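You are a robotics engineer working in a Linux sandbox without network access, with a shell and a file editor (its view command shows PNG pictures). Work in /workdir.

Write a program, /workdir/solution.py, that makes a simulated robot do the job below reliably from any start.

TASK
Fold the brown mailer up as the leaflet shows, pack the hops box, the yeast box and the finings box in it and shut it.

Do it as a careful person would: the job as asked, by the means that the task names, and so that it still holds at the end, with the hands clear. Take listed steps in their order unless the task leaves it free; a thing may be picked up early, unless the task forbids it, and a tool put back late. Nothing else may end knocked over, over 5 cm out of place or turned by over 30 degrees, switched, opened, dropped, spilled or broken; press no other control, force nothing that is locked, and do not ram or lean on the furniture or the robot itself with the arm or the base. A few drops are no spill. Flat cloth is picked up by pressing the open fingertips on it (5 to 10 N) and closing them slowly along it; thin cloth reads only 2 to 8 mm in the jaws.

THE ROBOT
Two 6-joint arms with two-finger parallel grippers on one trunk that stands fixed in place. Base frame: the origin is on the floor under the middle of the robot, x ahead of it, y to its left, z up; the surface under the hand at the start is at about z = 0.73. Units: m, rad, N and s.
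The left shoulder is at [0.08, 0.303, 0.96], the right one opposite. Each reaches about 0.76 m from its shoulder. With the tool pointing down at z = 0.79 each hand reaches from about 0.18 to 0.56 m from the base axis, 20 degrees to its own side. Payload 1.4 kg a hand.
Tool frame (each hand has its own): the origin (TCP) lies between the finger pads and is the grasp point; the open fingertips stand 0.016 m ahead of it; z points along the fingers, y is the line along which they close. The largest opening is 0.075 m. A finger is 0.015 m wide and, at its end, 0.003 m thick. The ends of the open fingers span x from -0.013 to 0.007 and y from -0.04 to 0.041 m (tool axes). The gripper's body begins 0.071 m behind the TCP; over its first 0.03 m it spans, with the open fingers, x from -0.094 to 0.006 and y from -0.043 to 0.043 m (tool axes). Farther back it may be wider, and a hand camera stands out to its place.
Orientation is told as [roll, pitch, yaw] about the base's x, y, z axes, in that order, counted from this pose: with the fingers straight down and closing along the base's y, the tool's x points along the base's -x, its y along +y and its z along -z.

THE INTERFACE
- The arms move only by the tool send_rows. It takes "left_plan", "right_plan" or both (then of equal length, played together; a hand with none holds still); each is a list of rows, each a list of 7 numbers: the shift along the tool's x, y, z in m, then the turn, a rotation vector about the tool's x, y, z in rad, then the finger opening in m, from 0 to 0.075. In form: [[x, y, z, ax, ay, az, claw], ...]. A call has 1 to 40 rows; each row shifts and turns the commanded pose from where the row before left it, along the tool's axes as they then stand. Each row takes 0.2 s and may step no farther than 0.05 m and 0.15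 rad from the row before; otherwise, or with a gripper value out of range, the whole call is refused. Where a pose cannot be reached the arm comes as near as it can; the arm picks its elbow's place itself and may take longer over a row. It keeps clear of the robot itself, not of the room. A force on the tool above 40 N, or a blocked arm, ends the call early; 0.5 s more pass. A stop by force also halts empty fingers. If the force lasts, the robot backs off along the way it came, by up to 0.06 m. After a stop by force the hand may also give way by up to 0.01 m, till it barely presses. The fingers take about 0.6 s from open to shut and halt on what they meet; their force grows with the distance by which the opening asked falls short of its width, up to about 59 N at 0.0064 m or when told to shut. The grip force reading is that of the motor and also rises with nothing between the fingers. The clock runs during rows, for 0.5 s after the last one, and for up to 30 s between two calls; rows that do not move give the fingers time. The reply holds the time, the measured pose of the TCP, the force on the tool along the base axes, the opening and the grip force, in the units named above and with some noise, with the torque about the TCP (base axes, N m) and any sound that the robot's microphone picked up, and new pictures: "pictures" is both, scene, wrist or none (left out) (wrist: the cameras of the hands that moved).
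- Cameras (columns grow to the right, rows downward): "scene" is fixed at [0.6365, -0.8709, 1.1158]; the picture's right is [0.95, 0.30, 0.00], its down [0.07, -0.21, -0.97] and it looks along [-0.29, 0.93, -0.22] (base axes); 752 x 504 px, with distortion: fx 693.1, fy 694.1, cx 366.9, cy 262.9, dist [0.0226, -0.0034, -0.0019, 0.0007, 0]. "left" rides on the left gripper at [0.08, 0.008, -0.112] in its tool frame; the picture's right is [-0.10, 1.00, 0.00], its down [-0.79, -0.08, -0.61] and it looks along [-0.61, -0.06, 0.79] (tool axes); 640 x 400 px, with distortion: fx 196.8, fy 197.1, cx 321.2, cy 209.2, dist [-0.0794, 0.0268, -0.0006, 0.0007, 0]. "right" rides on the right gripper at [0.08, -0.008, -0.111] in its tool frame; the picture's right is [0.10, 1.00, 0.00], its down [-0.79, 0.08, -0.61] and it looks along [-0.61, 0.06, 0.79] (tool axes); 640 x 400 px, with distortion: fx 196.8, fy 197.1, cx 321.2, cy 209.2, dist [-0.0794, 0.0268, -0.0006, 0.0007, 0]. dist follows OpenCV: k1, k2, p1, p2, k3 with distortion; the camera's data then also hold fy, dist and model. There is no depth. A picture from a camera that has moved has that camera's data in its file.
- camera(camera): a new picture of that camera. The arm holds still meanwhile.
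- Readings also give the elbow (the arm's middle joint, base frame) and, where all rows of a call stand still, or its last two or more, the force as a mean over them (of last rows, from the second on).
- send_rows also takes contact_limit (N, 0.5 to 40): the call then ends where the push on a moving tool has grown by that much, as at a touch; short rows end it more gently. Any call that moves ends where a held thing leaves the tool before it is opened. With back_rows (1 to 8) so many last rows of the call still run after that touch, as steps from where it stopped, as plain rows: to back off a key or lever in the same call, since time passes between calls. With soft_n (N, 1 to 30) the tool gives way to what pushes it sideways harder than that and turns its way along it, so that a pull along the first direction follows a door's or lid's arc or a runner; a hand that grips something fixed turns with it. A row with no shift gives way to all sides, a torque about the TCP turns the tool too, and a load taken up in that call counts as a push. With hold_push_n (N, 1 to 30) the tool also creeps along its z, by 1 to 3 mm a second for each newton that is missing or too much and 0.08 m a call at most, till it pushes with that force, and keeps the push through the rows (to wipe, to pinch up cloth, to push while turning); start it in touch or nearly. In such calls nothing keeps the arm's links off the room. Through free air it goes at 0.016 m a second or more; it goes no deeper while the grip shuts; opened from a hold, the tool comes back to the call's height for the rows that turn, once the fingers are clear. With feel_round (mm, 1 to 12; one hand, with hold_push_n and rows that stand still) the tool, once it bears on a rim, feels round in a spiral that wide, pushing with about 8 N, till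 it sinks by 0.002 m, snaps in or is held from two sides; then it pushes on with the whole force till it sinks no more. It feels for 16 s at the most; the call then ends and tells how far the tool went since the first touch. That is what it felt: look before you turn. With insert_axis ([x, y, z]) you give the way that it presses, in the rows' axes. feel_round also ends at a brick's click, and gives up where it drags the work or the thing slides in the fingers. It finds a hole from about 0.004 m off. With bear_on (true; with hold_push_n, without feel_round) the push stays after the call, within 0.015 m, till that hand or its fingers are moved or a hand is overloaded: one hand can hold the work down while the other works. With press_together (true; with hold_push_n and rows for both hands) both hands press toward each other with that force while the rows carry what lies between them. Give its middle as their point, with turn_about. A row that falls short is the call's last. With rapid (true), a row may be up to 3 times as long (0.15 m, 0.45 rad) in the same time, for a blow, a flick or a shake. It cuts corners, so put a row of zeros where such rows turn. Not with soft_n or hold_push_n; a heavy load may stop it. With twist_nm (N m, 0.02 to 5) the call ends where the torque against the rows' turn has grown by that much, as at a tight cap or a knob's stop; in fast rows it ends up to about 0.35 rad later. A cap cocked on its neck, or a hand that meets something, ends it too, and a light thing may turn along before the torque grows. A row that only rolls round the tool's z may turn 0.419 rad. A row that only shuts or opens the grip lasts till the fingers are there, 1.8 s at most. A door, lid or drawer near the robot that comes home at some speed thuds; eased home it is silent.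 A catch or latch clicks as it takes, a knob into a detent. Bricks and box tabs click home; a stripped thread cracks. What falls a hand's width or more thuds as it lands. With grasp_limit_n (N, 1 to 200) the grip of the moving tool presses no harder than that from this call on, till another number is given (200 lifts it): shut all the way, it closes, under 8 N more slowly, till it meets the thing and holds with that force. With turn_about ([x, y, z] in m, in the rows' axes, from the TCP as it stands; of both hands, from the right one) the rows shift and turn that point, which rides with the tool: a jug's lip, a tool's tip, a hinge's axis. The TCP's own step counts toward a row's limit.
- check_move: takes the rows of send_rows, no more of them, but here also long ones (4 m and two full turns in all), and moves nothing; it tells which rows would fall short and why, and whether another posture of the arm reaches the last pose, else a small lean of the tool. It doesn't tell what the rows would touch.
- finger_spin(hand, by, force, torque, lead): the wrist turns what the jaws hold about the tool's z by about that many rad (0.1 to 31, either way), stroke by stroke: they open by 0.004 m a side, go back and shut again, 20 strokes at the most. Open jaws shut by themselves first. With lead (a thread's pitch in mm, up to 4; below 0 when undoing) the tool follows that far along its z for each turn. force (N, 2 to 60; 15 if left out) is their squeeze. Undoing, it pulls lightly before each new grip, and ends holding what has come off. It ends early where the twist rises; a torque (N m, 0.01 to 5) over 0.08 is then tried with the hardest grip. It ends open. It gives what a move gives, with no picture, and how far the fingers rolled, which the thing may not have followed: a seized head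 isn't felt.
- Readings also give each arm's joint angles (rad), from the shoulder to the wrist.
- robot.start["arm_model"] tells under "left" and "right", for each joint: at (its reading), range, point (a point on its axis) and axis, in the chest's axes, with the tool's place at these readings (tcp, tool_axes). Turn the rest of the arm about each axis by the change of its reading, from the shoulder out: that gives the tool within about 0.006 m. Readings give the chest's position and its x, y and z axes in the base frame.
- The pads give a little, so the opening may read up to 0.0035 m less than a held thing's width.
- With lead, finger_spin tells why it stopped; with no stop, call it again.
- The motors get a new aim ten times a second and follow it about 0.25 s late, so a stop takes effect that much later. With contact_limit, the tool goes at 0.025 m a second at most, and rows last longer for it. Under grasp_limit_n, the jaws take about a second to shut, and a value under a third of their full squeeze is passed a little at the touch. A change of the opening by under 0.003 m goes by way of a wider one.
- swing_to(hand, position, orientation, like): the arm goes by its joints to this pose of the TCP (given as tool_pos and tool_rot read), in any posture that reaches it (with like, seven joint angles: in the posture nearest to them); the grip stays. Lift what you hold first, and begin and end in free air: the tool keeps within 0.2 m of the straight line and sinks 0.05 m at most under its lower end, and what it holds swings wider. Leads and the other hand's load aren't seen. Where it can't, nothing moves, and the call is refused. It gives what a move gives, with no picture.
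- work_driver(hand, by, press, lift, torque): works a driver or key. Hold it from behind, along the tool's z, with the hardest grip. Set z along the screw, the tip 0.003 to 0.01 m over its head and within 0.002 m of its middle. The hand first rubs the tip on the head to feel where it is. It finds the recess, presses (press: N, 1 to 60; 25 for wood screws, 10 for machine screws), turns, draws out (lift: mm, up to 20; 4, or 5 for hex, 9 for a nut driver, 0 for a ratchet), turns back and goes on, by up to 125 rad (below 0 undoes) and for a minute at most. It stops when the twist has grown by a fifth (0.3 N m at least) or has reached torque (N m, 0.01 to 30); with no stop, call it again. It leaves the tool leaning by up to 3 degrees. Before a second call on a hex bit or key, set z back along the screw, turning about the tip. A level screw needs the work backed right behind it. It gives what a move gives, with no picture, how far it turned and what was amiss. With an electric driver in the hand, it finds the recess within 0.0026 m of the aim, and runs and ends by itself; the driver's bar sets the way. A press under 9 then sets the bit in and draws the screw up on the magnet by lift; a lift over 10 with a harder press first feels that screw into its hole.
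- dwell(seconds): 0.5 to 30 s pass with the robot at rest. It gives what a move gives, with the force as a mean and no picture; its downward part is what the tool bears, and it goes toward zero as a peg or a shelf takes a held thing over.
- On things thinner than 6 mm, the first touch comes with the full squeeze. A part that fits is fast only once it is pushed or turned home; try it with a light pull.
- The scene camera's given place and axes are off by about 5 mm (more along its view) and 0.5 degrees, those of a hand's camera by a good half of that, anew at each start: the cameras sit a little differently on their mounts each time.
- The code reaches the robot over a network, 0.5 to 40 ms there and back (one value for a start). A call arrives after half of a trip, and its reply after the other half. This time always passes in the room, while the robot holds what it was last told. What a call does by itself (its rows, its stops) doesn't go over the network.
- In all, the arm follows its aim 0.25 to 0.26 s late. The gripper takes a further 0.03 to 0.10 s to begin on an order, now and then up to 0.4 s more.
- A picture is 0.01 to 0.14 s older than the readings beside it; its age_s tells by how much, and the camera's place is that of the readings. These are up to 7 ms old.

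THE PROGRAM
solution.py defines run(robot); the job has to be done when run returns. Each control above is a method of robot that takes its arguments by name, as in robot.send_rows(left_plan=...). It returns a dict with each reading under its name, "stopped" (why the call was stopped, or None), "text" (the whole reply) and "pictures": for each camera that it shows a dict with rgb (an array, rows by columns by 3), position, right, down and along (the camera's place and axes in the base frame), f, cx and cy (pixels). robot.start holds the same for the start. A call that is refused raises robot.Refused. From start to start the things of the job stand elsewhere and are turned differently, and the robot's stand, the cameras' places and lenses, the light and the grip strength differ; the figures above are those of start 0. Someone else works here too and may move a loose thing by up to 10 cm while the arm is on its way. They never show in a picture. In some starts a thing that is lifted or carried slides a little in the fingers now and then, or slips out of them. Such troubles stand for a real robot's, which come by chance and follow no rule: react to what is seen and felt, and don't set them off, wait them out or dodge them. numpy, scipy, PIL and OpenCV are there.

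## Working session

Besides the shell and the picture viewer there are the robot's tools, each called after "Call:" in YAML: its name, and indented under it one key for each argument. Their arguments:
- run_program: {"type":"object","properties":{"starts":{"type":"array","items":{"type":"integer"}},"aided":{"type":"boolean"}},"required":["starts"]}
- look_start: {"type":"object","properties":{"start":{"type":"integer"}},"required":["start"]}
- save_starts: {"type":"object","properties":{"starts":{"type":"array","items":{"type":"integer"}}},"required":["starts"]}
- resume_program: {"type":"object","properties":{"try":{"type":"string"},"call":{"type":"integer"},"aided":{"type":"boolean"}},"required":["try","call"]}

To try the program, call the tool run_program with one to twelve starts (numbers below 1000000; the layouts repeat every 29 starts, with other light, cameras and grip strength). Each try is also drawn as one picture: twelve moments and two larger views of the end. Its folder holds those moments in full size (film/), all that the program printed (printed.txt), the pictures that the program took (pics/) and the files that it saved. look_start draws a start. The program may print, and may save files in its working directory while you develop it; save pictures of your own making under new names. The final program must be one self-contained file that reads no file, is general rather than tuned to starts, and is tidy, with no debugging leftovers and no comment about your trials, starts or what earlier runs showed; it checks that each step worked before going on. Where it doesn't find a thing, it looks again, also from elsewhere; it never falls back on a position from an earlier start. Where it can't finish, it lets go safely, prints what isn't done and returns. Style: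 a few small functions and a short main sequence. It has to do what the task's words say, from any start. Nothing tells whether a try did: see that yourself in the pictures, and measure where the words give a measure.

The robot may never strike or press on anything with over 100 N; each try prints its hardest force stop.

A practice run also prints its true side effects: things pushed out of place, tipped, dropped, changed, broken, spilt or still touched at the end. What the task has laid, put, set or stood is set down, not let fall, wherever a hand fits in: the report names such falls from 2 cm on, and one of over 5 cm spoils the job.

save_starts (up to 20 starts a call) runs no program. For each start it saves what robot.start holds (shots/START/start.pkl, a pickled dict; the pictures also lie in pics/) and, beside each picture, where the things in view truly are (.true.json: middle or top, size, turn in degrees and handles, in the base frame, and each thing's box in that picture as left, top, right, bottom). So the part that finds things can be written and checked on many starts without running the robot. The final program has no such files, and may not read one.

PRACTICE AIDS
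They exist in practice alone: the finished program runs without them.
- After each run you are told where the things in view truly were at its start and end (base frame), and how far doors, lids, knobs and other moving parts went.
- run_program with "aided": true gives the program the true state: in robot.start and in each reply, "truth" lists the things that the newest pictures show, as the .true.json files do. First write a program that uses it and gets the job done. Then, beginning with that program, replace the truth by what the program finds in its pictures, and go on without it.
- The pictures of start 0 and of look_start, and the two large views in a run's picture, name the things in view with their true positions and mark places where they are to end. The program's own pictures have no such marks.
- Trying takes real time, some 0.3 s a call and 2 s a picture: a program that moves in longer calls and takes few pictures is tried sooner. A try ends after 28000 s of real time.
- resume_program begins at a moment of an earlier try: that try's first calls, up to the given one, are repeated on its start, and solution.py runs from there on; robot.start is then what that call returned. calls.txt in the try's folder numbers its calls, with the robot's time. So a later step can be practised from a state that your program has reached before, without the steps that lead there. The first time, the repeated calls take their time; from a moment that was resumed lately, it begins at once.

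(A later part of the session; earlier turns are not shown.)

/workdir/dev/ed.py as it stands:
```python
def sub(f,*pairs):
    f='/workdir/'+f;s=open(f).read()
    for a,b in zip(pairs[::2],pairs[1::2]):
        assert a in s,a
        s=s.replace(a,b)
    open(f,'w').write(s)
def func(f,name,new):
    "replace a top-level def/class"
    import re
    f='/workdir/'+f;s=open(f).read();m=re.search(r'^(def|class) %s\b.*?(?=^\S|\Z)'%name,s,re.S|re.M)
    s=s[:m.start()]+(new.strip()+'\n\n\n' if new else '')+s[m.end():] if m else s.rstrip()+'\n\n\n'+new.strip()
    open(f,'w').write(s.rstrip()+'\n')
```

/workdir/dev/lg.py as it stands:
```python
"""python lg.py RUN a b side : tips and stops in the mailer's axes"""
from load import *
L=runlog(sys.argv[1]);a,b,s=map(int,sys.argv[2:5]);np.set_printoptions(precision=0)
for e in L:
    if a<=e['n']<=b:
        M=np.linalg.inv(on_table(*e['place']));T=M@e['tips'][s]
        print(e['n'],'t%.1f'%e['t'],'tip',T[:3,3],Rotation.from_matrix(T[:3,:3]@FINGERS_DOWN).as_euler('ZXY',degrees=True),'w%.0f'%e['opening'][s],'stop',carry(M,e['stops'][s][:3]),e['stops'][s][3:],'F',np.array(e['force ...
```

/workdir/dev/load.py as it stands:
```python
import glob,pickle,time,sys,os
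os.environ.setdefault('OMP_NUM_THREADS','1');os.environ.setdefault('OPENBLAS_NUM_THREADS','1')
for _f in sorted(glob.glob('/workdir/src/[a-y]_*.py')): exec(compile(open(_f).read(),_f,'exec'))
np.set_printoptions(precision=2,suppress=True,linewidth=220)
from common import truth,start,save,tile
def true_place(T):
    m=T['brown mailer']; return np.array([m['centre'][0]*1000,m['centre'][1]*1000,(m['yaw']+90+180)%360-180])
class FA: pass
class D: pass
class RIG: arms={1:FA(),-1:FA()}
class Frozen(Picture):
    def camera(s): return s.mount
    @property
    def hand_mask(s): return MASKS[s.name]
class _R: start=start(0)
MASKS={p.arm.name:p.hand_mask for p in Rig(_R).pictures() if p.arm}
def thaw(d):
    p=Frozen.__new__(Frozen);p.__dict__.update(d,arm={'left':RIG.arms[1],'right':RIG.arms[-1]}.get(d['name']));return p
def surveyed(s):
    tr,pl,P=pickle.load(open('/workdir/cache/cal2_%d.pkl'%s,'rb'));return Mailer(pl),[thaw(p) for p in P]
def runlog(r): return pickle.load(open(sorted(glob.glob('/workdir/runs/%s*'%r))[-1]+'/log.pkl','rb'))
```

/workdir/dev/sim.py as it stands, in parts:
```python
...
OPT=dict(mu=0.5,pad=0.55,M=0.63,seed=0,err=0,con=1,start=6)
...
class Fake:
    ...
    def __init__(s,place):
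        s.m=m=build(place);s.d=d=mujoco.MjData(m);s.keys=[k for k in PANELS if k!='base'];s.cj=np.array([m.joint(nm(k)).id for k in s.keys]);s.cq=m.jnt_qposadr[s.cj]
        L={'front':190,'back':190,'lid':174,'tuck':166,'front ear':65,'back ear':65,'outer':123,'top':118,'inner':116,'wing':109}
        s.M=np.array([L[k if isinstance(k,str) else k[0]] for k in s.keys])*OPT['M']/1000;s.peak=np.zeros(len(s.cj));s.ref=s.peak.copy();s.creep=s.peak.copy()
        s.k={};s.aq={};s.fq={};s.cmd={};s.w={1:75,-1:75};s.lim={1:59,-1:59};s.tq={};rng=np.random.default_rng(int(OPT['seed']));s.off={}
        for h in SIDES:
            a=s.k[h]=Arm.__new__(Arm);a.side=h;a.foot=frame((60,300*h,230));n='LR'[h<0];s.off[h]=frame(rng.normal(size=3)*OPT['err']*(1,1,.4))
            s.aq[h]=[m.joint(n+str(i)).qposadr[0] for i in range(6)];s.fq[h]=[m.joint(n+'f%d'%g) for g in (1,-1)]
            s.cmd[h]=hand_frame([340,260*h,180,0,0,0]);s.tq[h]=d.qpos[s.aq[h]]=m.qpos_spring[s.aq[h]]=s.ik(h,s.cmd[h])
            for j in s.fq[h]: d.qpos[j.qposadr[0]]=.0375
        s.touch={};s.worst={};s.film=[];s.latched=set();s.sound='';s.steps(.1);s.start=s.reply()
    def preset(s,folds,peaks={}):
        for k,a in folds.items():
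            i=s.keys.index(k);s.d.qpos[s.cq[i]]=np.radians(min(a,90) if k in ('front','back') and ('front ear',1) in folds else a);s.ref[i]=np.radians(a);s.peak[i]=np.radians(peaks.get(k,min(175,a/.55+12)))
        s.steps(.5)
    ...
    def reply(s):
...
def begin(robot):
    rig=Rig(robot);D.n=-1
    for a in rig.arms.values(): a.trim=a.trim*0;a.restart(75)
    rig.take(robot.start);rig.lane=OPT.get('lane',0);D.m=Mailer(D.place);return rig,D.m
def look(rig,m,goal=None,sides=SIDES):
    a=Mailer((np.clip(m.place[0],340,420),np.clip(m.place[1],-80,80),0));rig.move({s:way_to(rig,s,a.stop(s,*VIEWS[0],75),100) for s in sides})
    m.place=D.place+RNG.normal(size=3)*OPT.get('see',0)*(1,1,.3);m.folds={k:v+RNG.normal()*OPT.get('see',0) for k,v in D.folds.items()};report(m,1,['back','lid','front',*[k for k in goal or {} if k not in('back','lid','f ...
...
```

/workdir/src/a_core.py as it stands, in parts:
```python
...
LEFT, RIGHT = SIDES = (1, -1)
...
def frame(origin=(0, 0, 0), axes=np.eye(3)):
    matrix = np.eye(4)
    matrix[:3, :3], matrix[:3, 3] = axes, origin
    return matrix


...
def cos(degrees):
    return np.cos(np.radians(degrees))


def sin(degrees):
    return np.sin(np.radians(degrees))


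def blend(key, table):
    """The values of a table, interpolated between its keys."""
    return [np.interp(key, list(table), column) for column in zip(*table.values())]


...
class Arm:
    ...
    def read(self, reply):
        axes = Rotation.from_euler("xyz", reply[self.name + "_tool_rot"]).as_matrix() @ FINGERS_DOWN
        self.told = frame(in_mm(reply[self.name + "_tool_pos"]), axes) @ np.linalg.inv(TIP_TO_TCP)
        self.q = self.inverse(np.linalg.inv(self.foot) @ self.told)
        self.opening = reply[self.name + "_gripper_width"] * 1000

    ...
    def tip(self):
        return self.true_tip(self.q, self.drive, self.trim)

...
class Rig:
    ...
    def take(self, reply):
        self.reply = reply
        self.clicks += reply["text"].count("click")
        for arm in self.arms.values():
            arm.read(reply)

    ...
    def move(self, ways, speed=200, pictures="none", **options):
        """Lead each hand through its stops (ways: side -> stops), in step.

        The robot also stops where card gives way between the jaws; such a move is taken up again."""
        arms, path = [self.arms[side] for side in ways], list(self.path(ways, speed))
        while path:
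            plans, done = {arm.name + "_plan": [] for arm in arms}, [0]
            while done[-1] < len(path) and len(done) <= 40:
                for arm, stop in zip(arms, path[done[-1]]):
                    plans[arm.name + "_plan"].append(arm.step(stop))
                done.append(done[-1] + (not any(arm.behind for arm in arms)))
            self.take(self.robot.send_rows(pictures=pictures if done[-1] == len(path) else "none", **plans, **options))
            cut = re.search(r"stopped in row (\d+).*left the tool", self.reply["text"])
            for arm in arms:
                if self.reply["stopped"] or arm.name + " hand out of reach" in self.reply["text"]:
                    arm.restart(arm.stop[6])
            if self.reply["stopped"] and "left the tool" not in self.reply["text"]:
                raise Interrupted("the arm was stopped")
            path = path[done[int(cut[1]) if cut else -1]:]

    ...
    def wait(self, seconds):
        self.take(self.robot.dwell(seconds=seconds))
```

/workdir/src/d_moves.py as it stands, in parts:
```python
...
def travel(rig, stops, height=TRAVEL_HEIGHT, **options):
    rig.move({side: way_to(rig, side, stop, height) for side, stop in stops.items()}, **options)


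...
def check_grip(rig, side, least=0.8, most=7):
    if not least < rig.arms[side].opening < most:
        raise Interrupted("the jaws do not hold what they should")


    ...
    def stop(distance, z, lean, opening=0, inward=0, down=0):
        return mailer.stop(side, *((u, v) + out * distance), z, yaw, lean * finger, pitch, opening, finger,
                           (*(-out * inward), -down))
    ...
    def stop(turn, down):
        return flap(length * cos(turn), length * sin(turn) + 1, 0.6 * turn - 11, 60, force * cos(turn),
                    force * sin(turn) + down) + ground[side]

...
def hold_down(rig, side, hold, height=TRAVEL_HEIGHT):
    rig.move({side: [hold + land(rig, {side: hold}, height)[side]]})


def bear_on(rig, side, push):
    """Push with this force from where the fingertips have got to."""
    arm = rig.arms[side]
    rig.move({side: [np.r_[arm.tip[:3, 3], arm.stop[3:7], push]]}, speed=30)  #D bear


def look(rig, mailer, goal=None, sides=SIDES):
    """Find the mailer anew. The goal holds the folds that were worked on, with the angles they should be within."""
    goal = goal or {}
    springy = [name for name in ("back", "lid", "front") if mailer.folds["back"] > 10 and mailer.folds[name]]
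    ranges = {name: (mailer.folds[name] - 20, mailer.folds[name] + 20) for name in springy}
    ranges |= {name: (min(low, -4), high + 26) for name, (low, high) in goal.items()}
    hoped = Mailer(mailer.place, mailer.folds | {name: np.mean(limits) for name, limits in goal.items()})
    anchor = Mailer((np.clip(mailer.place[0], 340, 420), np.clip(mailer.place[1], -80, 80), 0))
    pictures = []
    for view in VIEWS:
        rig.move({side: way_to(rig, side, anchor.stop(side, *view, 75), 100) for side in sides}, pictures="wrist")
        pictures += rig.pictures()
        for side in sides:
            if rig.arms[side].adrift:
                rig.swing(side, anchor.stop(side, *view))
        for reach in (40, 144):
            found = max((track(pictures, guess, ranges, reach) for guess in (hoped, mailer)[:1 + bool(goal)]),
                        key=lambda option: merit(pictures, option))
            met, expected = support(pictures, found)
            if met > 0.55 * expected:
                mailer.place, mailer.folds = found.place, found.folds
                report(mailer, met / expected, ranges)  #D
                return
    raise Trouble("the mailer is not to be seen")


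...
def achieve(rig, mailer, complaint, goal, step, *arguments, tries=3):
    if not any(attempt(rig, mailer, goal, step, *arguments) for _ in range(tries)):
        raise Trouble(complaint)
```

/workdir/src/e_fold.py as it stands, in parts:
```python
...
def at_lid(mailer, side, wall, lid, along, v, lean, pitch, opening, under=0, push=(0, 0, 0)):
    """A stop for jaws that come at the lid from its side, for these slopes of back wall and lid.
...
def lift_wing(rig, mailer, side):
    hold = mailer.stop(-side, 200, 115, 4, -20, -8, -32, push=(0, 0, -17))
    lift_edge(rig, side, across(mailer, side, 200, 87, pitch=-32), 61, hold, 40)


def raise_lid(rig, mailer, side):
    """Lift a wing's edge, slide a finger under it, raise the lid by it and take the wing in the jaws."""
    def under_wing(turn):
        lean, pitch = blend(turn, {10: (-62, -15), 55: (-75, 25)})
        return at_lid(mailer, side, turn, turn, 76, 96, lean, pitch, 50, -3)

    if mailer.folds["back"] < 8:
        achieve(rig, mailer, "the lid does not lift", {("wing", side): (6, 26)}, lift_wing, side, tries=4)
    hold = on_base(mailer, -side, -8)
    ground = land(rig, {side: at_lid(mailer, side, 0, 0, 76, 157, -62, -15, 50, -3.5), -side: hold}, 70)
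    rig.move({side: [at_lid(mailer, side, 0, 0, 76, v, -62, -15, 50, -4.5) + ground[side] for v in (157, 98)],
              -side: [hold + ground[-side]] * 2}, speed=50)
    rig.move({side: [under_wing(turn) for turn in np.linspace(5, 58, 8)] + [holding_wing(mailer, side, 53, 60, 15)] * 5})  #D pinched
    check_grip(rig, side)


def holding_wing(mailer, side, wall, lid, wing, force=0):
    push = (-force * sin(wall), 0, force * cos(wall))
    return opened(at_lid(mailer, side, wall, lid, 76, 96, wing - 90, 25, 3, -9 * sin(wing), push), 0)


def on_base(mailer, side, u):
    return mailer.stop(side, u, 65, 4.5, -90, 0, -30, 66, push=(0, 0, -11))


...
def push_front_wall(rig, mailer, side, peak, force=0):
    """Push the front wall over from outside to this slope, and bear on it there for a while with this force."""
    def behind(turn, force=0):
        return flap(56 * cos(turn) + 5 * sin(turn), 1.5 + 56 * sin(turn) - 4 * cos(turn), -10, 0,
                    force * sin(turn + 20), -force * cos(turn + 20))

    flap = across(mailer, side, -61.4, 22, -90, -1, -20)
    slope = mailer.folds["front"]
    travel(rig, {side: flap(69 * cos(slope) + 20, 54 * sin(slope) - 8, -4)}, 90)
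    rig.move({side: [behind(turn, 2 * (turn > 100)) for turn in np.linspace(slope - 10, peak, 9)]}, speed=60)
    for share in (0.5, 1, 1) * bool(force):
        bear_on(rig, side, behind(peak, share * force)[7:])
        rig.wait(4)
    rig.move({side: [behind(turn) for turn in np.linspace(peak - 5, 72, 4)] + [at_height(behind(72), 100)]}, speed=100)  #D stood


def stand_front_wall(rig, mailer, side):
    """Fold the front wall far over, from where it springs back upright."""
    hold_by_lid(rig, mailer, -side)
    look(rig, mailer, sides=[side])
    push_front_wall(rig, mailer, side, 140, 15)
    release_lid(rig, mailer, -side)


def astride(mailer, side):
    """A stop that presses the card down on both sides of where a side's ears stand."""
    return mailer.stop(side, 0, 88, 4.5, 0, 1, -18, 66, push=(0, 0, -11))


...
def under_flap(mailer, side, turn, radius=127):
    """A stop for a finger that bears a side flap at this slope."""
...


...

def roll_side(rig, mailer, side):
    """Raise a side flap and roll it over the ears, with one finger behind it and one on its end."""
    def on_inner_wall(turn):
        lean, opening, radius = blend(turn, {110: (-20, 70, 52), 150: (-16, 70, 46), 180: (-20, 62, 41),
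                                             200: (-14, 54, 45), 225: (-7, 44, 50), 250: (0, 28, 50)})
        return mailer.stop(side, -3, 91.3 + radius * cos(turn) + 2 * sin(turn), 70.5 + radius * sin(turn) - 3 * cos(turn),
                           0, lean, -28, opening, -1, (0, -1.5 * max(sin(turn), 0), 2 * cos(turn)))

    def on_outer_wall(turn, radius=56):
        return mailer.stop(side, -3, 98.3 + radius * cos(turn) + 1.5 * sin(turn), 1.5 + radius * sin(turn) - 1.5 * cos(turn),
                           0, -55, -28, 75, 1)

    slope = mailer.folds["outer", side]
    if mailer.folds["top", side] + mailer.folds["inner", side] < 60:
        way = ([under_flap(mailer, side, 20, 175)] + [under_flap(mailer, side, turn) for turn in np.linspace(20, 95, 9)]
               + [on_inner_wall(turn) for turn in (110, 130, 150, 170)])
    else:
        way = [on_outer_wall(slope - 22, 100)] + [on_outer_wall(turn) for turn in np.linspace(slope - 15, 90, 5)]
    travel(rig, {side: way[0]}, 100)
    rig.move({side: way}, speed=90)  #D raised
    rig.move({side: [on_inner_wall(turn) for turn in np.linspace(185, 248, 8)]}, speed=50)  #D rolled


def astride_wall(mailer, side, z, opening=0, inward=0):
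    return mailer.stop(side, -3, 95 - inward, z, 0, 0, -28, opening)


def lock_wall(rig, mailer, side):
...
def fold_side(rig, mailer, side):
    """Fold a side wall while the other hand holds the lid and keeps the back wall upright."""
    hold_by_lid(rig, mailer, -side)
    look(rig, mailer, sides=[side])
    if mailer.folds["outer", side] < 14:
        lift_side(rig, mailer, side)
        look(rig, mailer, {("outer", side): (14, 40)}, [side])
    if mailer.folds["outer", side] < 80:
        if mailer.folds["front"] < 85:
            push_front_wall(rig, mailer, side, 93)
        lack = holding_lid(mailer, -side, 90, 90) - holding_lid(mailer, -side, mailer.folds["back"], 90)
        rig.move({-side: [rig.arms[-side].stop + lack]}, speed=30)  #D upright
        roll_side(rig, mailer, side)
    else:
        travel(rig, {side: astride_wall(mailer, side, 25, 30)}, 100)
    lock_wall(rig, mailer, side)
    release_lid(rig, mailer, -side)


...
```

```bash
cd /workdir; W=150 ./nt 067_start1 | sed -n '/^14[0-9] look/,$p' | head -36; head -2 runs/067_start1/notes.txt; W=150 ./nt 067_start3 | sed -n '/^7[0-9] lid held/,/^129/p'
```

```text
144 look t484 0.76 [356 -12 5] err [-1 -1 0] BA 66 LI -7 FR 77 lbe 95(+3) lfe 95
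147 lid held m [-10 8 0] FR=78 BA=87 LI=-7
148 look t497 0.63 [356 5 0] err [ 1 -2 0] BA 86 LI -5 FR 77
154 look t514 0.64 [366 5 0] err [ 0 -5 0] BA 89(-3) LI -5(+4) FR 77 lo 31
157 stood l e[ 5 -5 7] w0 F3 g44 m [1 5 0] FR=84 BA=91 LI=-10 lo=29
158 upright m [1 5 0] FR=84 BA=91 LI=-10 lo=29
160 raised l e[ 1 -3 7] w64 F5 g0 m [0 5 0] FR=84 BA=91 LI=-10 lt=65 li=14
161 rolled l e[7 2 7] w29 F8 g2 m [1 4 0] FR=84 BA=91 LI=-10 lt=67
162 squeezed l e[3 1 2] w8 F8 g42 m [-4 3 0] tilt 1 FR=83 BA=91 LI=-9 lt=64 li=116
164 stroked l e[ 2 5 11] w8 F35 g28 m [-3 3 0] FR=83 BA=91 LI=-10 lt=62 li=117
165 released l e[10 -9 7] w30 F2 g0 m [-8 3 0] FR=83 BA=87 LI=-6 lo=52 lt=36 li=68
167 look t551 0.72 [358 8 0] err [-1 -1 -1] BA 77 LI -6 FR 82 lo 49 lt 96(+60) li 6(-62)
170 lid held m [ 0 5 -1] tilt 1 BA=89 LI=-6 lt=36 li=68
171 look t565 0.61 [366 1 -1] err [ 0 -4 -1] BA 86(-3) LI -1(+6) FR 80
174 stood l e[ 4 -4 8] w0 F4 g44 m [0 4 1] tilt 1 FR=84 BA=89 LI=-7 lo=50 lt=36 li=68
175 upright m [0 4 1] tilt 1 FR=84 BA=92 LI=-9 lo=50 lt=36 li=68
177 raised l e[4 1 1] w75 F7 g1 m [0 1 1] FR=83 BA=92 LI=-9 lt=34 li=68
178 rolled l e[ 7 -2 8] w29 F7 g1 m [ 0 -2 1] FR=83 BA=91 LI=-8 lt=53 li=103
179 squeezed l e[ 3 -2 4] w8 F6 g39 m [-5 -1 0] tilt 1 FR=83 BA=91 LI=-9 lt=59 li=120
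181 stroked l e[ 2 1 11] w8 F36 g28 m [-4 -1 0] FR=83 BA=91 LI=-9 lt=61 li=119
182 released l e[ 8 -9 7] w30 F3 g0 m [-7 -1 0] FR=83 BA=89 LI=-7 lo=52 lt=36 li=72
184 look t599 0.71 [358 -2 -1] err [-1 -1 0] BA 77 LI -6 FR 82 lo 49(-3) lt 6(-30) li 102(+31)
187 lid held m [ 0 2 -1] BA=88 LI=-6 lt=36 li=71
188 look t613 0.66 [365 -1 -1] err [ 0 -2 0] BA 86 LI -2(+4) FR 83
191 stood l e[ 4 -2 7] w0 F4 g44 m [-1 2 0] FR=84 BA=89 LI=-6 lo=50 lt=36 li=71
192 upright m [-1 2 0] FR=84 BA=92 LI=-10 lo=50 lt=36 li=71
194 raised l e[4 2 2] w75 F9 g1 m [0 0 0] FR=83 BA=92 LI=-9 lt=35 li=71
195 rolled l e[ 6 -1 7] w29 F6 g2 m [ 0 -1 1] FR=83 BA=91 LI=-8 lt=52 li=104
196 squeezed l e[2 0 3] w8 F5 g38 m [-6 1 0] tilt 1 FR=83 BA=91 LI=-8 lt=58 li=121
198 stroked l e[4 2 9] w9 F20 g13 m [-6 1 0] FR=83 BA=91 LI=-10 lt=61 li=119
199 released l e[ 9 -8 8] w30 F2 g0 m [-9 2 0] FR=83 BA=88 LI=-6 lo=52 lt=36 li=72
201 look t647 0.73 [356 0 -1] err [-1 -2 0] BA 76 LI -6 FR 83 lo 50 lt -13(-49) li 121(+49)
204 lid held m [-1 2 -1] BA=89 LI=-6 lt=36 li=72
205 look t660 0.65 [365 0 0] err [ 1 -2 0] BA 86(-3) LI -2(+5) FR 80
208 stood l e[ 3 -3 7] w0 F2 g46 m [-1 2 0] FR=84 BA=90 LI=-7 lo=50 lt=36 li=72
209 upright m [-1 2 0] tilt 1 FR=84 BA=92 LI=-9 lo=50 lt=36 li=72
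16 calibrated 27 0.54 1.59
16 lane 325 0
74 lid held m [ -1 -14 0] tilt 1 BA=88 LI=-8
75 look t248 0.60 [365 -11 1] err [1 2 1] BA 88 LI -6 FR 54
78 bear r e[0 0 0] w0 F5 g31 m [ 1 -2 -1] tilt 1 FR=135 BA=90 LI=-9
80 bear r e[ 0 -1 -2] w0 F7 g31 m [ 1 -2 -1] tilt 1 FR=135 BA=90 LI=-9
82 bear r e[ 0 0 -1] w0 F8 g31 m [ 1 -2 -1] FR=136 BA=90 LI=-10
84 stood r e[2 1 0] w0 F4 g31 m [ 0 -1 -1] FR=81 BA=90 LI=-10
86 look t280 0.78 [364 -13 1] err [-1 2 0] BA 74 LI -6 FR 79
91 ear l e[-6 5 -1] w66 F18 g0 r e[1 1 2] w0 F6 g39 m [ 1 -2 0] FR=81 BA=65 LI=-10 rbe=156
95 ear l e[-6 5 -1] w66 F17 g0 m [ 0 -3 -1] FR=80 BA=65 rfe=159
98 look t332 0.75 [363 -15 0] err [-2 1 1] BA 64 LI -7 FR 78 rbe 92 rfe 95
103 ear l e[-1 -1 0] w0 F6 g40 r e[-4 -4 -1] w66 F15 g0 m [ 2 -1 -1] FR=79 BA=69 LI=-10 lbe=156
107 # stopped in row 5 (right hand): the force on the tool passed its limit at 40 N 
107 interrupted fold_ears
108 # left hand out of reach, row 9 (row 9: joint 6 at its end (1 is at the shoulder); short by 0.018 m and 0.0 rad)
111 look t375 0.77 [364 -14 1] BA 67 LI -7 FR 77 lbe 92 lfe 8
116 ear r e[-4 -3 1] w66 F3 g0 m [ -6 -12 -3] FR=78 BA=68 lfe=156
119 look t413 0.75 [357 -23 -3] err [-1 1 1] BA 68 LI -9 FR 75 lbe 91 lfe 87
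122 lid held m [ 7 6 -1] FR=78 BA=91 LI=-9
123 look t425 0.75 [372 6 0] err [0 0 1] BA 89 LI -7 FR 77
129 look t442 0.72 [372 8 0] err [-1 0 1] BA 91 LI -8 FR 77 lo 29
```

```bash
cd /workdir; grep "#" runs/067_start1/notes.txt | cut -c1-220; cd dev; cat > t26.py <<'E'
exec(open('load.py').read())
np.set_printoptions(precision=0)
for r in sys.argv[1:]:
    L=runlog(r)
    for s in SIDES:
        print(r,s,*['%d:%s'%(e['n'],','.join('%.0f'%x for x in e['tips'][s][:3,3]-e['stops'][s][:3])) for e in L if 'm' in e and e['stops'][s][6]==75])
E
python t26.py 067_start1 067_start3 067_start2 067_start17
```

```text
47   # stopped in row 5 (left hand): the force on the tool passed its limit at 40 N (the readings are from after the stop); the commanded pose is now the measured one
120   # stopped in row 5 (left hand): the force on the tool passed its limit at 40 N (the readings are from after the stop); the commanded pose is now the measured one
067_start1 1 25:-1,1,0 30:3,-1,2 35:-0,-0,1 41:0,-1,2 53:-1,0,3 58:-1,-1,2 68:-5,-0,4 84:-4,-0,4 96:-4,0,4 108:-4,0,3 112:-6,1,2 118:-4,-1,5 131:-4,-1,4 151:-4,-0,5 160:-5,0,4 171:-5,-0,5 182:-5,0,5 204:-4,1,4
067_start1 -1 25:-1,-1,-1 30:-0,-0,0 35:0,0,-1 41:0,-0,1 53:-0,1,-0 58:-1,-0,-2 68:-0,1,2 72:-1,1,1 84:0,2,0 96:1,-1,-0 108:1,-2,-0 131:2,-1,-0 135:0,-1,-2 141:1,-1,-1 151:2,-0,1 160:2,-0,1 171:2,-1,-0 182:3,1,0 204:0,-1,0
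067_start3 1 35:-2,0,1 40:-1,-0,-0 46:3,-1,0 58:0,1,0 63:0,-0,1 71:2,1,-0 86:3,2,2 98:4,2,1 111:1,1,3 119:2,1,-0 123:2,0,2 129:-2,1,-2 142:0,-0,0 146:-2,-0,-0 157:0,2,-0 161:-1,1,1 167:-1,1,1 176:-1,1,-1 180:0,1,-0 191:0,1,0
067_start3 -1 35:1,-1,1 40:-1,-2,-0 46:1,1,2 58:-0,-2,1 63:-2,-1,-0 71:2,-2,1 75:1,-1,1 86:1,-2,-1 98:0,-1,-0 111:2,-0,4 119:2,-1,3 142:2,2,7 157:1,1,4 176:4,0,6 191:4,0,7
067_start2 1 25:-1,0,0 30:0,1,-1 36:1,-1,-0 44:-0,1,1 50:2,0,3 62:2,-2,0 67:-0,-2,0 77:-1,-2,0 92:-1,-2,0 106:-1,0,-0 114:-0,-0,1 126:-0,1,0 130:-0,-0,0 136:0,-0,0 149:-0,1,-1 172:0,-2,0 181:1,-1,-1 192:-1,0,-1 203:1,0,0 225:4,2,-1
067_start2 -1 25:-0,-1,1 30:0,-1,-0 36:-0,-1,-1 44:0,-0,-0 50:3,2,0 62:1,0,1 67:-1,-0,-0 77:1,-0,1 81:0,-0,0 92:1,-0,1 106:5,-3,2 114:1,0,1 126:0,-1,1 149:0,1,-0 153:-0,1,1 159:1,1,1 172:1,0,1 181:-1,-0,1 192:1,-0,1 203:1,-1,2 225:-1,-1,2
067_start17 1 25:-1,1,0 30:3,-1,2 35:-0,-0,1 41:0,-1,2 53:-1,0,3 58:-1,-1,2 68:-5,-0,4 84:-4,-0,4 96:-4,0,4 108:-4,0,3 112:-6,1,2 118:-4,-1,5 131:-4,-1,4 151:-4,-0,5 160:-5,0,4 171:-5,-0,5 182:-5,0,5 204:-4,1,4
067_start17 -1 25:-1,-1,-1 30:-0,-0,0 35:0,0,-1 41:0,-0,1 53:-0,1,-0 58:-1,-0,-2 68:-0,1,2 72:-1,1,1 84:0,2,0 96:1,-1,-0 108:1,-2,-0 131:2,-1,-0 135:0,-1,-2 141:1,-1,-1 151:2,-0,1 160:2,-0,1 171:2,-1,-0 182:3,1,0 204:0,-1,0
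```

```bash
cd /workdir/dev; sed -i "s#runs/%s\*'%r#runs/%s'%r#" load.py; python lg.py 067_start1 113 120 1; python lg.py 067_start1 119 120 -1; python lg.py 067_start3 99 107 -1;  python lg.py 067_start3 106 107 1; sed -n '120,122p' ../runs/067_start1/calls.txt | cut -c1-300; python t26.py 067_start1
```

```text
113 t358.3 tip [-4. 90.  5.] [ -0.   1. -17.] w66 stop [-1. 87.  4.] [  1.   1. -18.  66.   0.   0.  -4.] F [-5.  5. 10.]
114 t359.0 tip [-5. 89.  5.] [ -0.   1. -18.] w66 stop [-1. 87.  5.] [  1.   1. -18.  66.   0.   0. -11.] F [ 1.  0. 14.]
115 t364.1 tip [-5. 89.  5.] [  0.   1. -18.] w66 stop [-1. 87.  5.] [  1.   1. -18.  66.   0.   0. -11.] F [ 1.  1. 14.]
116 t367.6 tip [-5. 89.  5.] [ -0.   1. -17.] w66 stop [-1. 87.  5.] [  1.   1. -18.  66.   0.   0. -11.] F [ 0.  1. 12.]
117 t375.2 tip [-5. 89.  5.] [  0.   1. -17.] w66 stop [-1. 87.  5.] [  1.   1. -18.  66.   0.   0. -11.] F [-1.  0. 13.]
118 t377.7 tip [-5. 89.  5.] [  0.   1. -17.] w66 stop [-1. 87.  5.] [  1.   1. -18.  66.   0.   0. -11.] F [ 1.  1. 13.]
119 t381.0 tip [-5. 89.  5.] [  0.   1. -17.] w66 stop [-1. 87.  5.] [  1.   1. -18.  66.   0.   0. -11.] F [-1.  1. 12.]
120 t382.6 tip [-3. 88.  6.] [  0.   1. -17.] w66 stop [-0. 87.  5.] [  1.   1. -18.  66.   0.   0. -11.] F [-0.  0.  4.]
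119 t381.0 tip [ -73. -133.   86.] [-65.   7. -15.] w60 stop [ -72. -132.   86.] [-64.   8. -16.  60.   0.   0.   0.] F [ 0. -1.  2.]
120 t382.6 tip [ -54. -132.   49.] [-66.   9. -16.] w2 stop [-56. -62.  49.] [ 71.  -8. -15.   0.   0.   0.   0.] F [ 4.  3. -1.]
99 t339.4 tip [ -7. -94.  16.] [  0.  -2. -17.] w66 stop [ -1. -87.  14.] [  0.  -1. -18.  66.   0.   0.   0.] F [-0.  0.  2.]
100 t340.7 tip [ -4. -91.   5.] [  0.  -1. -18.] w66 stop [ -1. -87.   4.] [  0.  -1. -18.  66.   0.   0.  -4.] F [-2. -2. 13.]
101 t341.4 tip [ -4. -91.   4.] [  0.  -1. -17.] w66 stop [ -1. -87.   5.] [  0.  -1. -18.  66.   0.   0. -11.] F [ 1. -0. 14.]
102 t346.6 tip [ -5. -91.   4.] [  0.  -1. -17.] w66 stop [ -1. -87.   5.] [  0.  -1. -18.  66.   0.   0. -11.] F [-2. -3. 16.]
103 t350.1 tip [ -5. -91.   4.] [  0.  -1. -17.] w66 stop [ -1. -87.   5.] [  0.  -1. -18.  66.   0.   0. -11.] F [-1. -3. 15.]
104 t357.7 tip [ -5. -91.   4.] [  0.  -1. -17.] w66 stop [ -1. -87.   5.] [  0.  -1. -18.  66.   0.   0. -11.] F [-2. -3. 16.]
105 t360.2 tip [ -5. -91.   4.] [  0.  -1. -17.] w66 stop [ -1. -87.   5.] [  0.  -1. -18.  66.   0.   0. -11.] F [-2. -2. 15.]
106 t363.5 tip [ -5. -91.   4.] [  0.  -1. -17.] w66 stop [ -1. -87.   5.] [  0.  -1. -18.  66.   0.   0. -11.] F [-1. -2. 15.]
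107 t365.1 tip [ -5. -91.   6.] [ -1.  -1. -17.] w66 stop [ -1. -88.   5.] [  0.  -1. -18.  66.   0.   0. -11.] F [ 2. -0.  4.]
106 t363.5 tip [-81. 132.  86.] [ 65. -10. -17.] w60 stop [-79. 131.  85.] [ 65. -11. -17.  60.   0.   0.   0.] F [0. 1. 2.]
107 t365.1 tip [-57. 131.  51.] [ 65. -12. -17.] w2 stop [-59.  62.  49.] [-70.  11. -16.   0.   0.   0.   0.] F [ 2. -2.  2.]
120 382.6 s send_rows
121 385.1 s send_rows
122 387.4 s send_rows
067_start1 1 33:0,2,1 38:-2,1,0 44:-0,-0,1 52:-0,1,0 58:3,-2,1 70:1,-1,2 75:0,1,0 83:-1,-1,0 88:1,-1,1 96:-0,-0,0 111:3,-1,1 124:2,-0,4 132:2,0,5 144:5,-0,2 148:6,-0,2 154:6,0,3 167:6,2,0 171:4,1,3 184:6,2,2 188:6,2,3 201:6,2,2 205:5,2,2 218:6,2,1
067_start1 -1 33:-2,-0,0 38:-0,1,-0 44:-0,0,-1 52:-0,-1,-1 58:3,1,2 70:1,1,0 75:0,-1,-1 83:0,-1,1 88:0,-2,-1 96:3,0,1 100:2,0,2 111:2,0,-0 124:-1,-1,-1 132:0,1,0 144:1,-1,2 167:0,1,2 184:2,0,3 201:1,0,2 218:1,1,2
```

```bash
cd /workdir/dev && python - <<'E'
from ed import *
sub('src/a_core.py','''            for arm in arms:
                if self.reply["stopped"] or''','''            for arm in self.arms.values():
                if self.reply["stopped"] or''')
sub('src/d_moves.py','''            if rig.arms[side].adrift:
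''','''            arm = rig.arms[side]
            if arm.adrift or np.linalg.norm(arm.tip[:3, 3] - arm.stop[:3]) > 4:
''')
func('src/e_fold.py','raise_lid','''
def raise_lid(rig, mailer, side):
    """Lift a wing's edge, slide a finger under it, raise the lid by it and take the wing in the jaws."""
    def under_wing(turn):
        lean, pitch = blend(turn, {10: (-62, -15), 55: (-75, 25)})
        return at_lid(mailer, side, turn, turn, 76, 96, lean, pitch, 50, -3)

    if mailer.folds["back"] < 8 and mailer.folds["wing", side] < 18:
        achieve(rig, mailer, "the lid does not lift", {("wing", side): (9, 40)}, lift_wing, side, tries=4)
    height = np.clip(61 * sin(mailer.folds["wing", side]) - 4, 6.5, 10)
    hold_down(rig, -side, on_base(mailer, -side, -8), 70)
    travel(rig, {side: at_lid(mailer, side, 0, 0, 76, 160, -62, -15, 50, -height - 2)}, 70)
    rig.move({side: [at_lid(mailer, side, 0, 0, 76, v, -62, -15, 50, -height) for v in (154, 98)]}, speed=50)  #D under
    rig.move({side: [under_wing(turn) for turn in np.linspace(5, 58, 8)] + [holding_wing(mailer, side, 53, 60, 15)] * 5})  #D pinched
    check_grip(rig, side)
''')
sub('src/e_fold.py','61, hold, 40)','61, hold)')
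sub('src/e_fold.py','''    for share in (0.5, 1, 1) * bool(force):
        bear_on(rig, side, behind(peak, share * force)[7:])
        rig.wait(4)
''','''    if force:
        bear_on(rig, side, behind(peak, force)[7:])
        rig.wait(10)
''','push_front_wall(rig, mailer, side, 140, 15)','push_front_wall(rig, mailer, side, 140, 18)')
func('src/d_moves.py','bear_on','''
def bear_on(rig, side, push):
    """Push on from where the fingertips have got to, harder and harder, till the hand feels this force."""
    arm = rig.arms[side]
    for share in (0.4, 0.8, 0.8, 0.9, 1, 1.1, 1.2, 1.3):
        rig.move({side: [np.r_[arm.tip[:3, 3], arm.stop[3:7], share * push]] * 3}, speed=30)  #D bear
        if np.linalg.norm(rig.reply[arm.name + "_ft_force"]) > np.linalg.norm(push):
            break
''')
E
grep -n "lift_edge" ../src/*.py; W=150 ../nt 067_start2 | sed -n '/^9[7-9]/,/^115/p'
```

```text
../src/d_moves.py:58:def lift_edge(rig, side, flap, length, hold, angle=44, force=10):
../src/e_fold.py:53:    lift_edge(rig, side, across(mailer, side, 200, 87, pitch=-32), 61, hold)
97 ear l e[-4 1 -1] w66 F15 g0 r e[0 2 2] w0 F5 g46 m [ 1 0 -1] FR=84 BA=69 LI=-13 rbe=154
101 # right hand out of reach, row 29 (row 29: the arm would meet the other arm; short by 0.003 m and 0.052 rad)
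101 ear l e[-4 1 -1] w66 F15 g0 m [ 0 -1 -1] FR=83 BA=69 rfe=137
103 # right hand out of reach, row 1 (row 1: the arm would meet the other arm; short by 0.004 m and 0.087 rad)
104 # left hand out of reach, row 1 (row 1: the arm would meet the other arm; short by 0.02 m and 0.0 rad)
106 look t331 0.67 [365 -40 0] BA 70 LI -13 FR 78 rbe 91 rfe 113
111 ear l e[-3 2 -1] w66 F15 g0 m [ 1 2 -1] FR=78 BA=69 rfe=156
114 look t362 0.81 [365 -38 0] err [-2 -1 1] BA 67 LI -10 FR 76 rbe 89 rfe 93
119 ear l e[ 0 -1 1] w0 F5 g41 r e[-4 -1 -1] w66 F12 g0 m [2 1 0] FR=78 BA=69 LI=-13 lbe=156
123 ear r e[-4 -1 -1] w66 F14 g0 m [1 1 0] FR=76 BA=69 lfe=160
126 look t416 0.83 [365 -37 0] err [-1 1 0] BA 67 LI -10 FR 76 lbe 91 lfe 94
129 lid held m [1 5 0] FR=76 BA=90 LI=-10
130 look t429 0.78 [365 -14 0] err [-1 1 1] BA 91 LI -10 FR 75
136 look t446 0.77 [368 -13 0] err [-1 1 1] BA 91 LI -9 FR 75 lo 28
139 stood l e[ 2 -2 0] w0 F3 g44 m [ 1 -1 -1] FR=84 BA=92 LI=-11 lo=27
140 upright m [ 1 -1 -1] FR=84 BA=92 LI=-11 lo=27
142 raised l e[-2 -2 1] w65 F5 g0 m [ 1 -1 -1] FR=84 BA=92 LI=-11 lt=70 li=14
143 rolled l e[2 0 1] w29 F3 g2 m [ 2 -1 -1] FR=85 BA=91 LI=-10 li=65
144 squeezed l e[-2 -1 -2] w8 F7 g38 m [-3 -1 0] tilt 1 FR=84 BA=91 LI=-10 lt=69 li=111
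146 # heard: click, click
146 stroked l e[0 0 4] w9 F24 g16 m [-2 -1 -1] FR=84 BA=91 LI=-11 lt=80 li=100
147 released l e[ 4 -4 2] w30 F2 g0 m [-2 -1 -1] FR=84 BA=91 LI=-11 lt=80 li=100
149 look t484 0.80 [366 -14 -1] err [0 0 0] BA 88 LI -8 FR 83 lo 97(+7) lt 126(+47) li 53(-47)
152 lid held m [2 0 0] FR=84 BA=91 LI=-10 lt=80 li=100
153 look t498 0.79 [367 -19 0] err [2 0 0] BA 88 LI -7(+4) FR 85
159 look t515 0.80 [368 -20 0] err [0 1 0] BA 89 LI -7(+3) FR 85 ro 29
162 stood r e[ 2 1 -1] w0 F3 g45 m [ 0 -1 0] FR=86 BA=91 LI=-10 lt=80 li=100
163 upright m [ 0 -1 0] FR=86 BA=91 LI=-10 lt=80 li=100
165 raised r e[-3 0 -1] w65 F5 g0 m [-1 -1 -1] FR=86 BA=91 LI=-10 rt=73 ri=13
166 rolled r e[ 1 -1 1] w32 F6 g0 m [-1 0 -1] FR=86 BA=91 LI=-10 rt=97 ri=59
167 squeezed r e[-1 -1 -1] w8 F8 g38 m [-4 0 -1] tilt 1 FR=86 BA=91 LI=-10 rt=70 ri=110
169 # heard: click, click
169 stroked r e[ 0 -2 5] w9 F20 g13 m [-4 0 -1] FR=86 BA=91 LI=-10 rt=80 ri=100
170 released r e[7 5 3] w30 F2 g0 m [-4 0 -1] BA=91 LI=-10 lt=80 rt=80 ri=100
172 look t552 0.83 [364 -16 -1] err [-2 0 0] BA 86 LI -4 FR 86 ro 93(+3) rt 105(+26) ri 78(-21)
173 hops [655 209 -12] err [-1 3 0] [655 210 5 -9 0 -30 72]
178 set l e[1 0 0] w47 F3 g22 m [2 0 0] FR=86 BA=91 LI=-13 lt=80 li=100 ri=100
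181 look t583 0.82 [364 -15 -1] err [0 1 1] BA 85 LI -3 FR 86
182 hops [361 35 -2] err [-2 -1 0] [364 -15 -1]
184 finings [ 491 -336 8] err [ 2 -1 0] [ 492 -335 5 8 0 -25 62]
189 set r e[-2 0 2] w37 F6 g23 m [ 0 -1 -1] FR=86 BA=91 LI=-13 li=100 rt=80 ri=100
192 look t614 0.82 [364 -15 -2] err [-1 1 0] BA 86 LI -4 FR 86
193 finings [358 -70 -1] err [2 0 0] [364 -15 -2]
195 yeast [ 400 -399 81] err [ 2 -2 1] [ 400 -397 5 -99 0 -25 68]
200 set r e[-3 -1 2] w43 F6 g22 m [ 1 -1 0] FR=86 BA=91 LI=-13 lt=80 rt=80 ri=100
203 look t650 0.80 [363 -14 -2] err [-1 1 0] BA 86 LI -5 FR 86
204 yeast [355 -19 -1] err [1 0 0] [363 -14 -2]
207 wings pinched r e[0 1 1] w2 F4 g59 m [-1 0 0] LI=-10 lt=80 li=100 lw=11 rt=80 ri=100 rw=10
208 lowered r e[-2 -3 1] w2 F5 g59 m [ 1 0 -2] FR=86 LI=42 lt=80 li=100 lw=93 rt=80 ri=100 rw=92
210 eased r e[-2 -2 1] w2 F2 g59 m [ 1 -1 -2] LI=33 lt=80 li=100 lw=90 rt=80 ri=100 rw=89
211 left wing r e[ 1 -1 3] w20 F5 g0 m [ 1 -1 -2] FR=86 LI=33 lt=80 li=100 lw=90 rt=80 rw=87
213 wing held r e[-2 -1 -2] w61 F4 g16 m [ 2 -1 -2] LI=33 lt=80 li=100 lw=90 rt=80 ri=100 rw=87
214 left wing l e[4 1 2] w20 F3 g0 r e[-2 -1 -2] w61 F5 g17 m [ 1 -2 -1] FR=86 BA=91 LI=33 lt=80 lw=87 rt=80 ri=100 rw=87
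216 tuck l e[3 1 2] w38 F10 g2 r e[-2 -2 -3] w61 F2 g17 m [ 1 -2 -1] LI=33 TU=136 lt=80 li=100 lw=87 rt=80 ri=100 rw=88
219 alone l e[ 2 -2 1] w38 F5 g2 r e[2 0 1] w75 F4 g0 m [ 7 -4 3] FR=86 BA=91 LI=32 TU=132 lt=80 li=100 lw=87 rt=80 rw=87
220 lid l e[ 4 -2 3] w49 F5 g3 m [ 4 -3 4] FR=86 BA=91 LI=66 TU=114 lt=80 li=100 lw=89 rt=80 rw=89
222 pressed l e[10 0 3] w70 F6 g1 m [ 1 -2 4] FR=86 BA=91 LI=90 TU=90 lt=80 li=100 lw=89 rt=80 rw=89
224 free l e[0 2 0] w70 F3 g0 m [ 1 -2 5] FR=86 BA=91 LI=90 TU=89 lt=80 li=100 lw=89 rt=80 rw=89
225 look t738 0.83 [399 -22 5] BA 90 LI 109(+19) FR 89(+3) TU 68(-21) lw 93(+4) rw 91
```

```bash
cd /workdir/dev && python - <<'E'
from ed import *
sub('src/e_fold.py','mailer.stop(side, 0, 88, 4.5, 0, 1, -18, 66','mailer.stop(side, 0, 99, 4.5, 0, 1, -18, 66')
sub('src/e_fold.py','''180: (-20, 62, 41),
                                             200: (-14, 54, 45), 225: (-7, 44, 50), 250: (0, 28, 50)})''','''180: (-20, 58, 37),
                                             200: (-14, 51, 42), 225: (-7, 43, 48), 250: (0, 30, 55)})''')
sub('src/e_fold.py','''    slope = mailer.folds["outer", side]
    if mailer.folds["top", side] + mailer.folds["inner", side] < 60:
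''','''    if is_straight(mailer, side):
''','''        way = [on_outer_wall(slope - 22, 100)] + [on_outer_wall(turn) for turn in np.linspace(slope - 15, 90, 5)]
    travel(rig, {side: way[0]}, 100)
''','''        slope = max(mailer.folds["outer", side] - 17, 7)
        way = [on_outer_wall(0.8 * slope, 100)] + [on_outer_wall(turn) for turn in np.linspace(slope, 90, 6)]
    travel(rig, {side: way[0]}, 100 if is_straight(mailer, side) else 150)
''','''def roll_side(''','''def is_straight(mailer, side):
    """Whether a side flap has not yet been bent over."""
    return mailer.folds["top", side] + mailer.folds["inner", side] < 60


def roll_side(''','''    if mailer.folds["outer", side] < 14:''','''    if mailer.folds["outer", side] < 14 and is_straight(mailer, side):''')
sub('dev/sim.py',"s.off[h]=frame(rng.normal(size=3)*OPT['err']*(1,1,.4))","s.off[h]=frame(rng.normal(size=3)*OPT['err']*(1,1,.4)+np.array(OPT.get('off',(0,0,0)))*(h>0))")
E
cat > x26.py <<'E'
def trial(robot):
    fo=dict(front=OPT.get('fr',78),back=78,lid=OPT.get('li',-9))|{(k,h):OPT.get('ear',91) for h in SIDES for k in('front ear','back ear')}
    fo|=dict(zip([(k,1) for k in('outer','top','inner')],OPT.get('wall',(28,0,0))))
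    globals()['push_front_wall']=globals()['lock_wall']=globals()['release_lid']=lambda *a:0
    robot.preset(fo,dict(front=138,back=135,lid=30));robot.start=robot.reply();rig,m=begin(robot);look(rig,m)
    fold_side(rig,m,LEFT)
E
./par "x26 365 0 0 con=0" "fr=85" "fr=85 off=(0,0,6)" "fr=85 off=(0,0,-4)" "fr=82" "fr=85 wall=(50,36,68)" "fr=85 wall=(16,25,67)" | grep -E "==|raised|rolled|Error|line"
```

```text
== fr=85
8   raised l e[ 1 -2  1] w62 F0 g0 r e[-2  0  0] w3 F0 g0 m [0 0 0] FR=85 BA=91 LI=-11 lt=71 li=12
9   rolled l e[0 1 0] w31 F0 g0 r e[-2  0  0] w3 F0 g0 m [0 0 0] FR=86 BA=91 LI=-11 lt=85 li=74
== fr=85 off=(0,0,6)
8   raised l e[ 1 -2  1] w62 F0 g0 r e[-2  0  0] w3 F0 g0 m [0 0 0] FR=85 BA=91 LI=-11 lt=63 li=13
9   rolled l e[0 1 0] w31 F0 g0 r e[-1  0  0] w3 F0 g0 m [0 0 0] FR=85 BA=91 LI=-11 lt=84 li=72
== fr=85 off=(0,0,-4)
8   raised l e[ 2 -2  1] w62 F0 g0 r e[-2  0  0] w3 F0 g0 m [0 0 0] FR=85 BA=91 LI=-11 lt=75 li=12
9   rolled l e[0 1 0] w31 F0 g0 r e[-2  0  0] w3 F0 g0 m [0 0 0] FR=86 BA=91 LI=-11 lt=85 li=76
== fr=82
8   raised l e[ 2 -2  1] w62 F0 g0 r e[-2  0  0] w3 F0 g0 m [0 0 0] FR=83 BA=91 LI=-11 lt=69 li=14
9   rolled l e[0 0 0] w31 F0 g0 r e[-1  0  0] w3 F0 g0 m [0 0 0] FR=85 BA=91 LI=-11 lt=83 li=76
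== fr=85 wall=(50,36,68)
8   raised l e[ 0  1 -2] w75 F0 g0 r e[-1  0  0] w3 F0 g0 m [0 0 0] FR=85 BA=90 LI=-10 lt=36 li=68
9   rolled l e[-1  1  0] w31 F0 g0 r e[-1  0  0] w3 F0 g0 m [0 0 0] FR=86 BA=90 LI=-10 lt=57 li=102
== fr=85 wall=(16,25,67)
8   raised l e[ 0  2 -3] w75 F0 g0 r e[-2  0  0] w3 F0 g0 m [0 0 0] FR=85 BA=91 LI=-11 lt=27 li=73
9   rolled l e[-1  0  0] w31 F0 g0 r e[-2  0  0] w3 F0 g0 m [0 0 0] FR=86 BA=91 LI=-11 lt=47 li=112
```

```bash
cd /workdir/dev && python - <<'E'
from ed import *
func('src/e_fold.py','roll_side','''
def roll_side(rig, mailer, side):
    """Raise a straight side flap and roll it over the ears, with one finger behind it and one on its end."""
    def on_inner_wall(turn):
        lean, opening, radius = blend(turn, {110: (-20, 70, 52), 150: (-16, 70, 46), 180: (-20, 58, 37),
                                             200: (-14, 51, 42), 225: (-7, 43, 48), 250: (0, 30, 55)})
        return mailer.stop(side, -3, 91.3 + radius * cos(turn) + 2 * sin(turn), 70.5 + radius * sin(turn) - 3 * cos(turn),
                           0, lean, -28, opening, -1, (0, -1.5 * max(sin(turn), 0), 2 * cos(turn)))

    travel(rig, {side: under_flap(mailer, side, 20, 175)}, 100)
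    rig.move({side: [under_flap(mailer, side, turn) for turn in np.linspace(20, 95, 9)]
              + [on_inner_wall(turn) for turn in (110, 130, 150, 170)]}, speed=90)  #D raised
    rig.move({side: [on_inner_wall(turn) for turn in np.linspace(185, 248, 8)]}, speed=50)  #D rolled


def roll_side_again(rig, mailer, side):
    """Raise a side flap that has sprung open, and stroke it over the ears from its top down."""
    def on_outer_wall(turn, radius=56, lean=-55, opening=75, down=0):
        return mailer.stop(side, -3, 98.3 + radius * cos(turn) + 1.5 * sin(turn), 1.5 + radius * sin(turn) - 1.5 * cos(turn),
                           0, lean, -28, opening, 1, (0, -1, -down))

    slope = max(mailer.folds["outer", side] - 17, 7)
    steps = ((56, -52, 50), (56, -50, 29, 1), (51, -33, 28, 4), (41, -12, 28, 3), (20, 0, 30))
    travel(rig, {side: on_outer_wall(0.8 * slope, 100)}, 150)
    rig.move({side: [on_outer_wall(turn) for turn in np.linspace(slope, 90, 6)]}, speed=90)  #D raised
    rig.move({side: [on_outer_wall(90, *step) for step in steps]}, speed=30)  #D rolled
''')
sub('src/e_fold.py','''        roll_side(rig, mailer, side)
''','''        (roll_side if is_straight(mailer, side) else roll_side_again)(rig, mailer, side)
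''')
E
./par "x26 365 0 0 con=0" "fr=85 wall=(50,36,68)" "fr=85 wall=(16,25,67)" "fr=85 wall=(50,36,68) off=(0,3,4)" "fr=82 wall=(50,36,68) off=(0,-3,-4)" "fr=85 wall=(55,50,50)" "fr=85 wall=(50,36,68) off=(0,-3,4)"| grep -E "==|raised|rolled|Error|line|#"
```

```text
== fr=85 wall=(50,36,68)
8   raised l e[-1  1 -1] w75 F0 g0 r e[-1  0  0] w3 F0 g0 m [0 0 0] FR=85 BA=90 LI=-10 lt=36 li=68
9   rolled l e[0 0 0] w30 F0 g0 r e[-2  0  0] w3 F0 g0 m [0 0 0] FR=85 BA=91 LI=-11 lt=56 li=103
== fr=85 wall=(16,25,67)
8   raised l e[ 0  1 -2] w75 F0 g0 r e[-2  0  0] w3 F0 g0 m [0 0 0] FR=85 BA=92 LI=-11 lt=27 li=74
9   rolled l e[1 0 0] w30 F0 g0 r e[-1  0  0] w3 F0 g0 m [0 0 0] FR=85 BA=91 LI=-10 lt=45 li=113
== fr=85 wall=(50,36,68) off=(0,3,4)
8   raised l e[-1  0 -1] w75 F0 g0 r e[-1  0  0] w3 F0 g0 m [0 0 0] FR=85 BA=90 LI=-10 lt=36 li=68
9   rolled l e[ 2 -2  2] w30 F0 g0 r e[-2  0  0] w3 F0 g0 m [0 0 0] FR=85 BA=92 LI=-12 lt=55 li=102
== fr=82 wall=(50,36,68) off=(0,-3,-4)
8   raised l e[ 0  3 -3] w75 F0 g0 r e[-1 -1  0] w3 F0 g0 m [ 0 -1  0] FR=82 BA=91 LI=-10 lt=37 li=68
9   rolled l e[0 2 1] w30 F0 g0 r e[-1 -1  0] w3 F0 g0 m [ 0 -1  0] FR=82 BA=91 LI=-10 lt=53 li=107
== fr=85 wall=(55,50,50)
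8   raised l e[ 0  1 -1] w75 F0 g0 r e[-1  0  0] w3 F0 g0 m [0 0 0] FR=85 BA=90 LI=-10 lt=50 li=50
9   rolled l e[1 0 0] w30 F0 g0 r e[-2  0  0] w3 F0 g0 m [0 0 0] FR=85 BA=91 LI=-10 lt=80 li=79
== fr=85 wall=(50,36,68) off=(0,-3,4)
8   raised l e[ 0  3 -3] w75 F0 g0 r e[-1 -1  0] w3 F0 g0 m [ 0 -1  0] FR=85 BA=90 LI=-10 lt=36 li=68
9   rolled l e[0 2 0] w30 F0 g0 r e[-1 -1  0] w3 F0 g0 m [ 0 -1  0] FR=85 BA=91 LI=-10 lt=55 li=102
```

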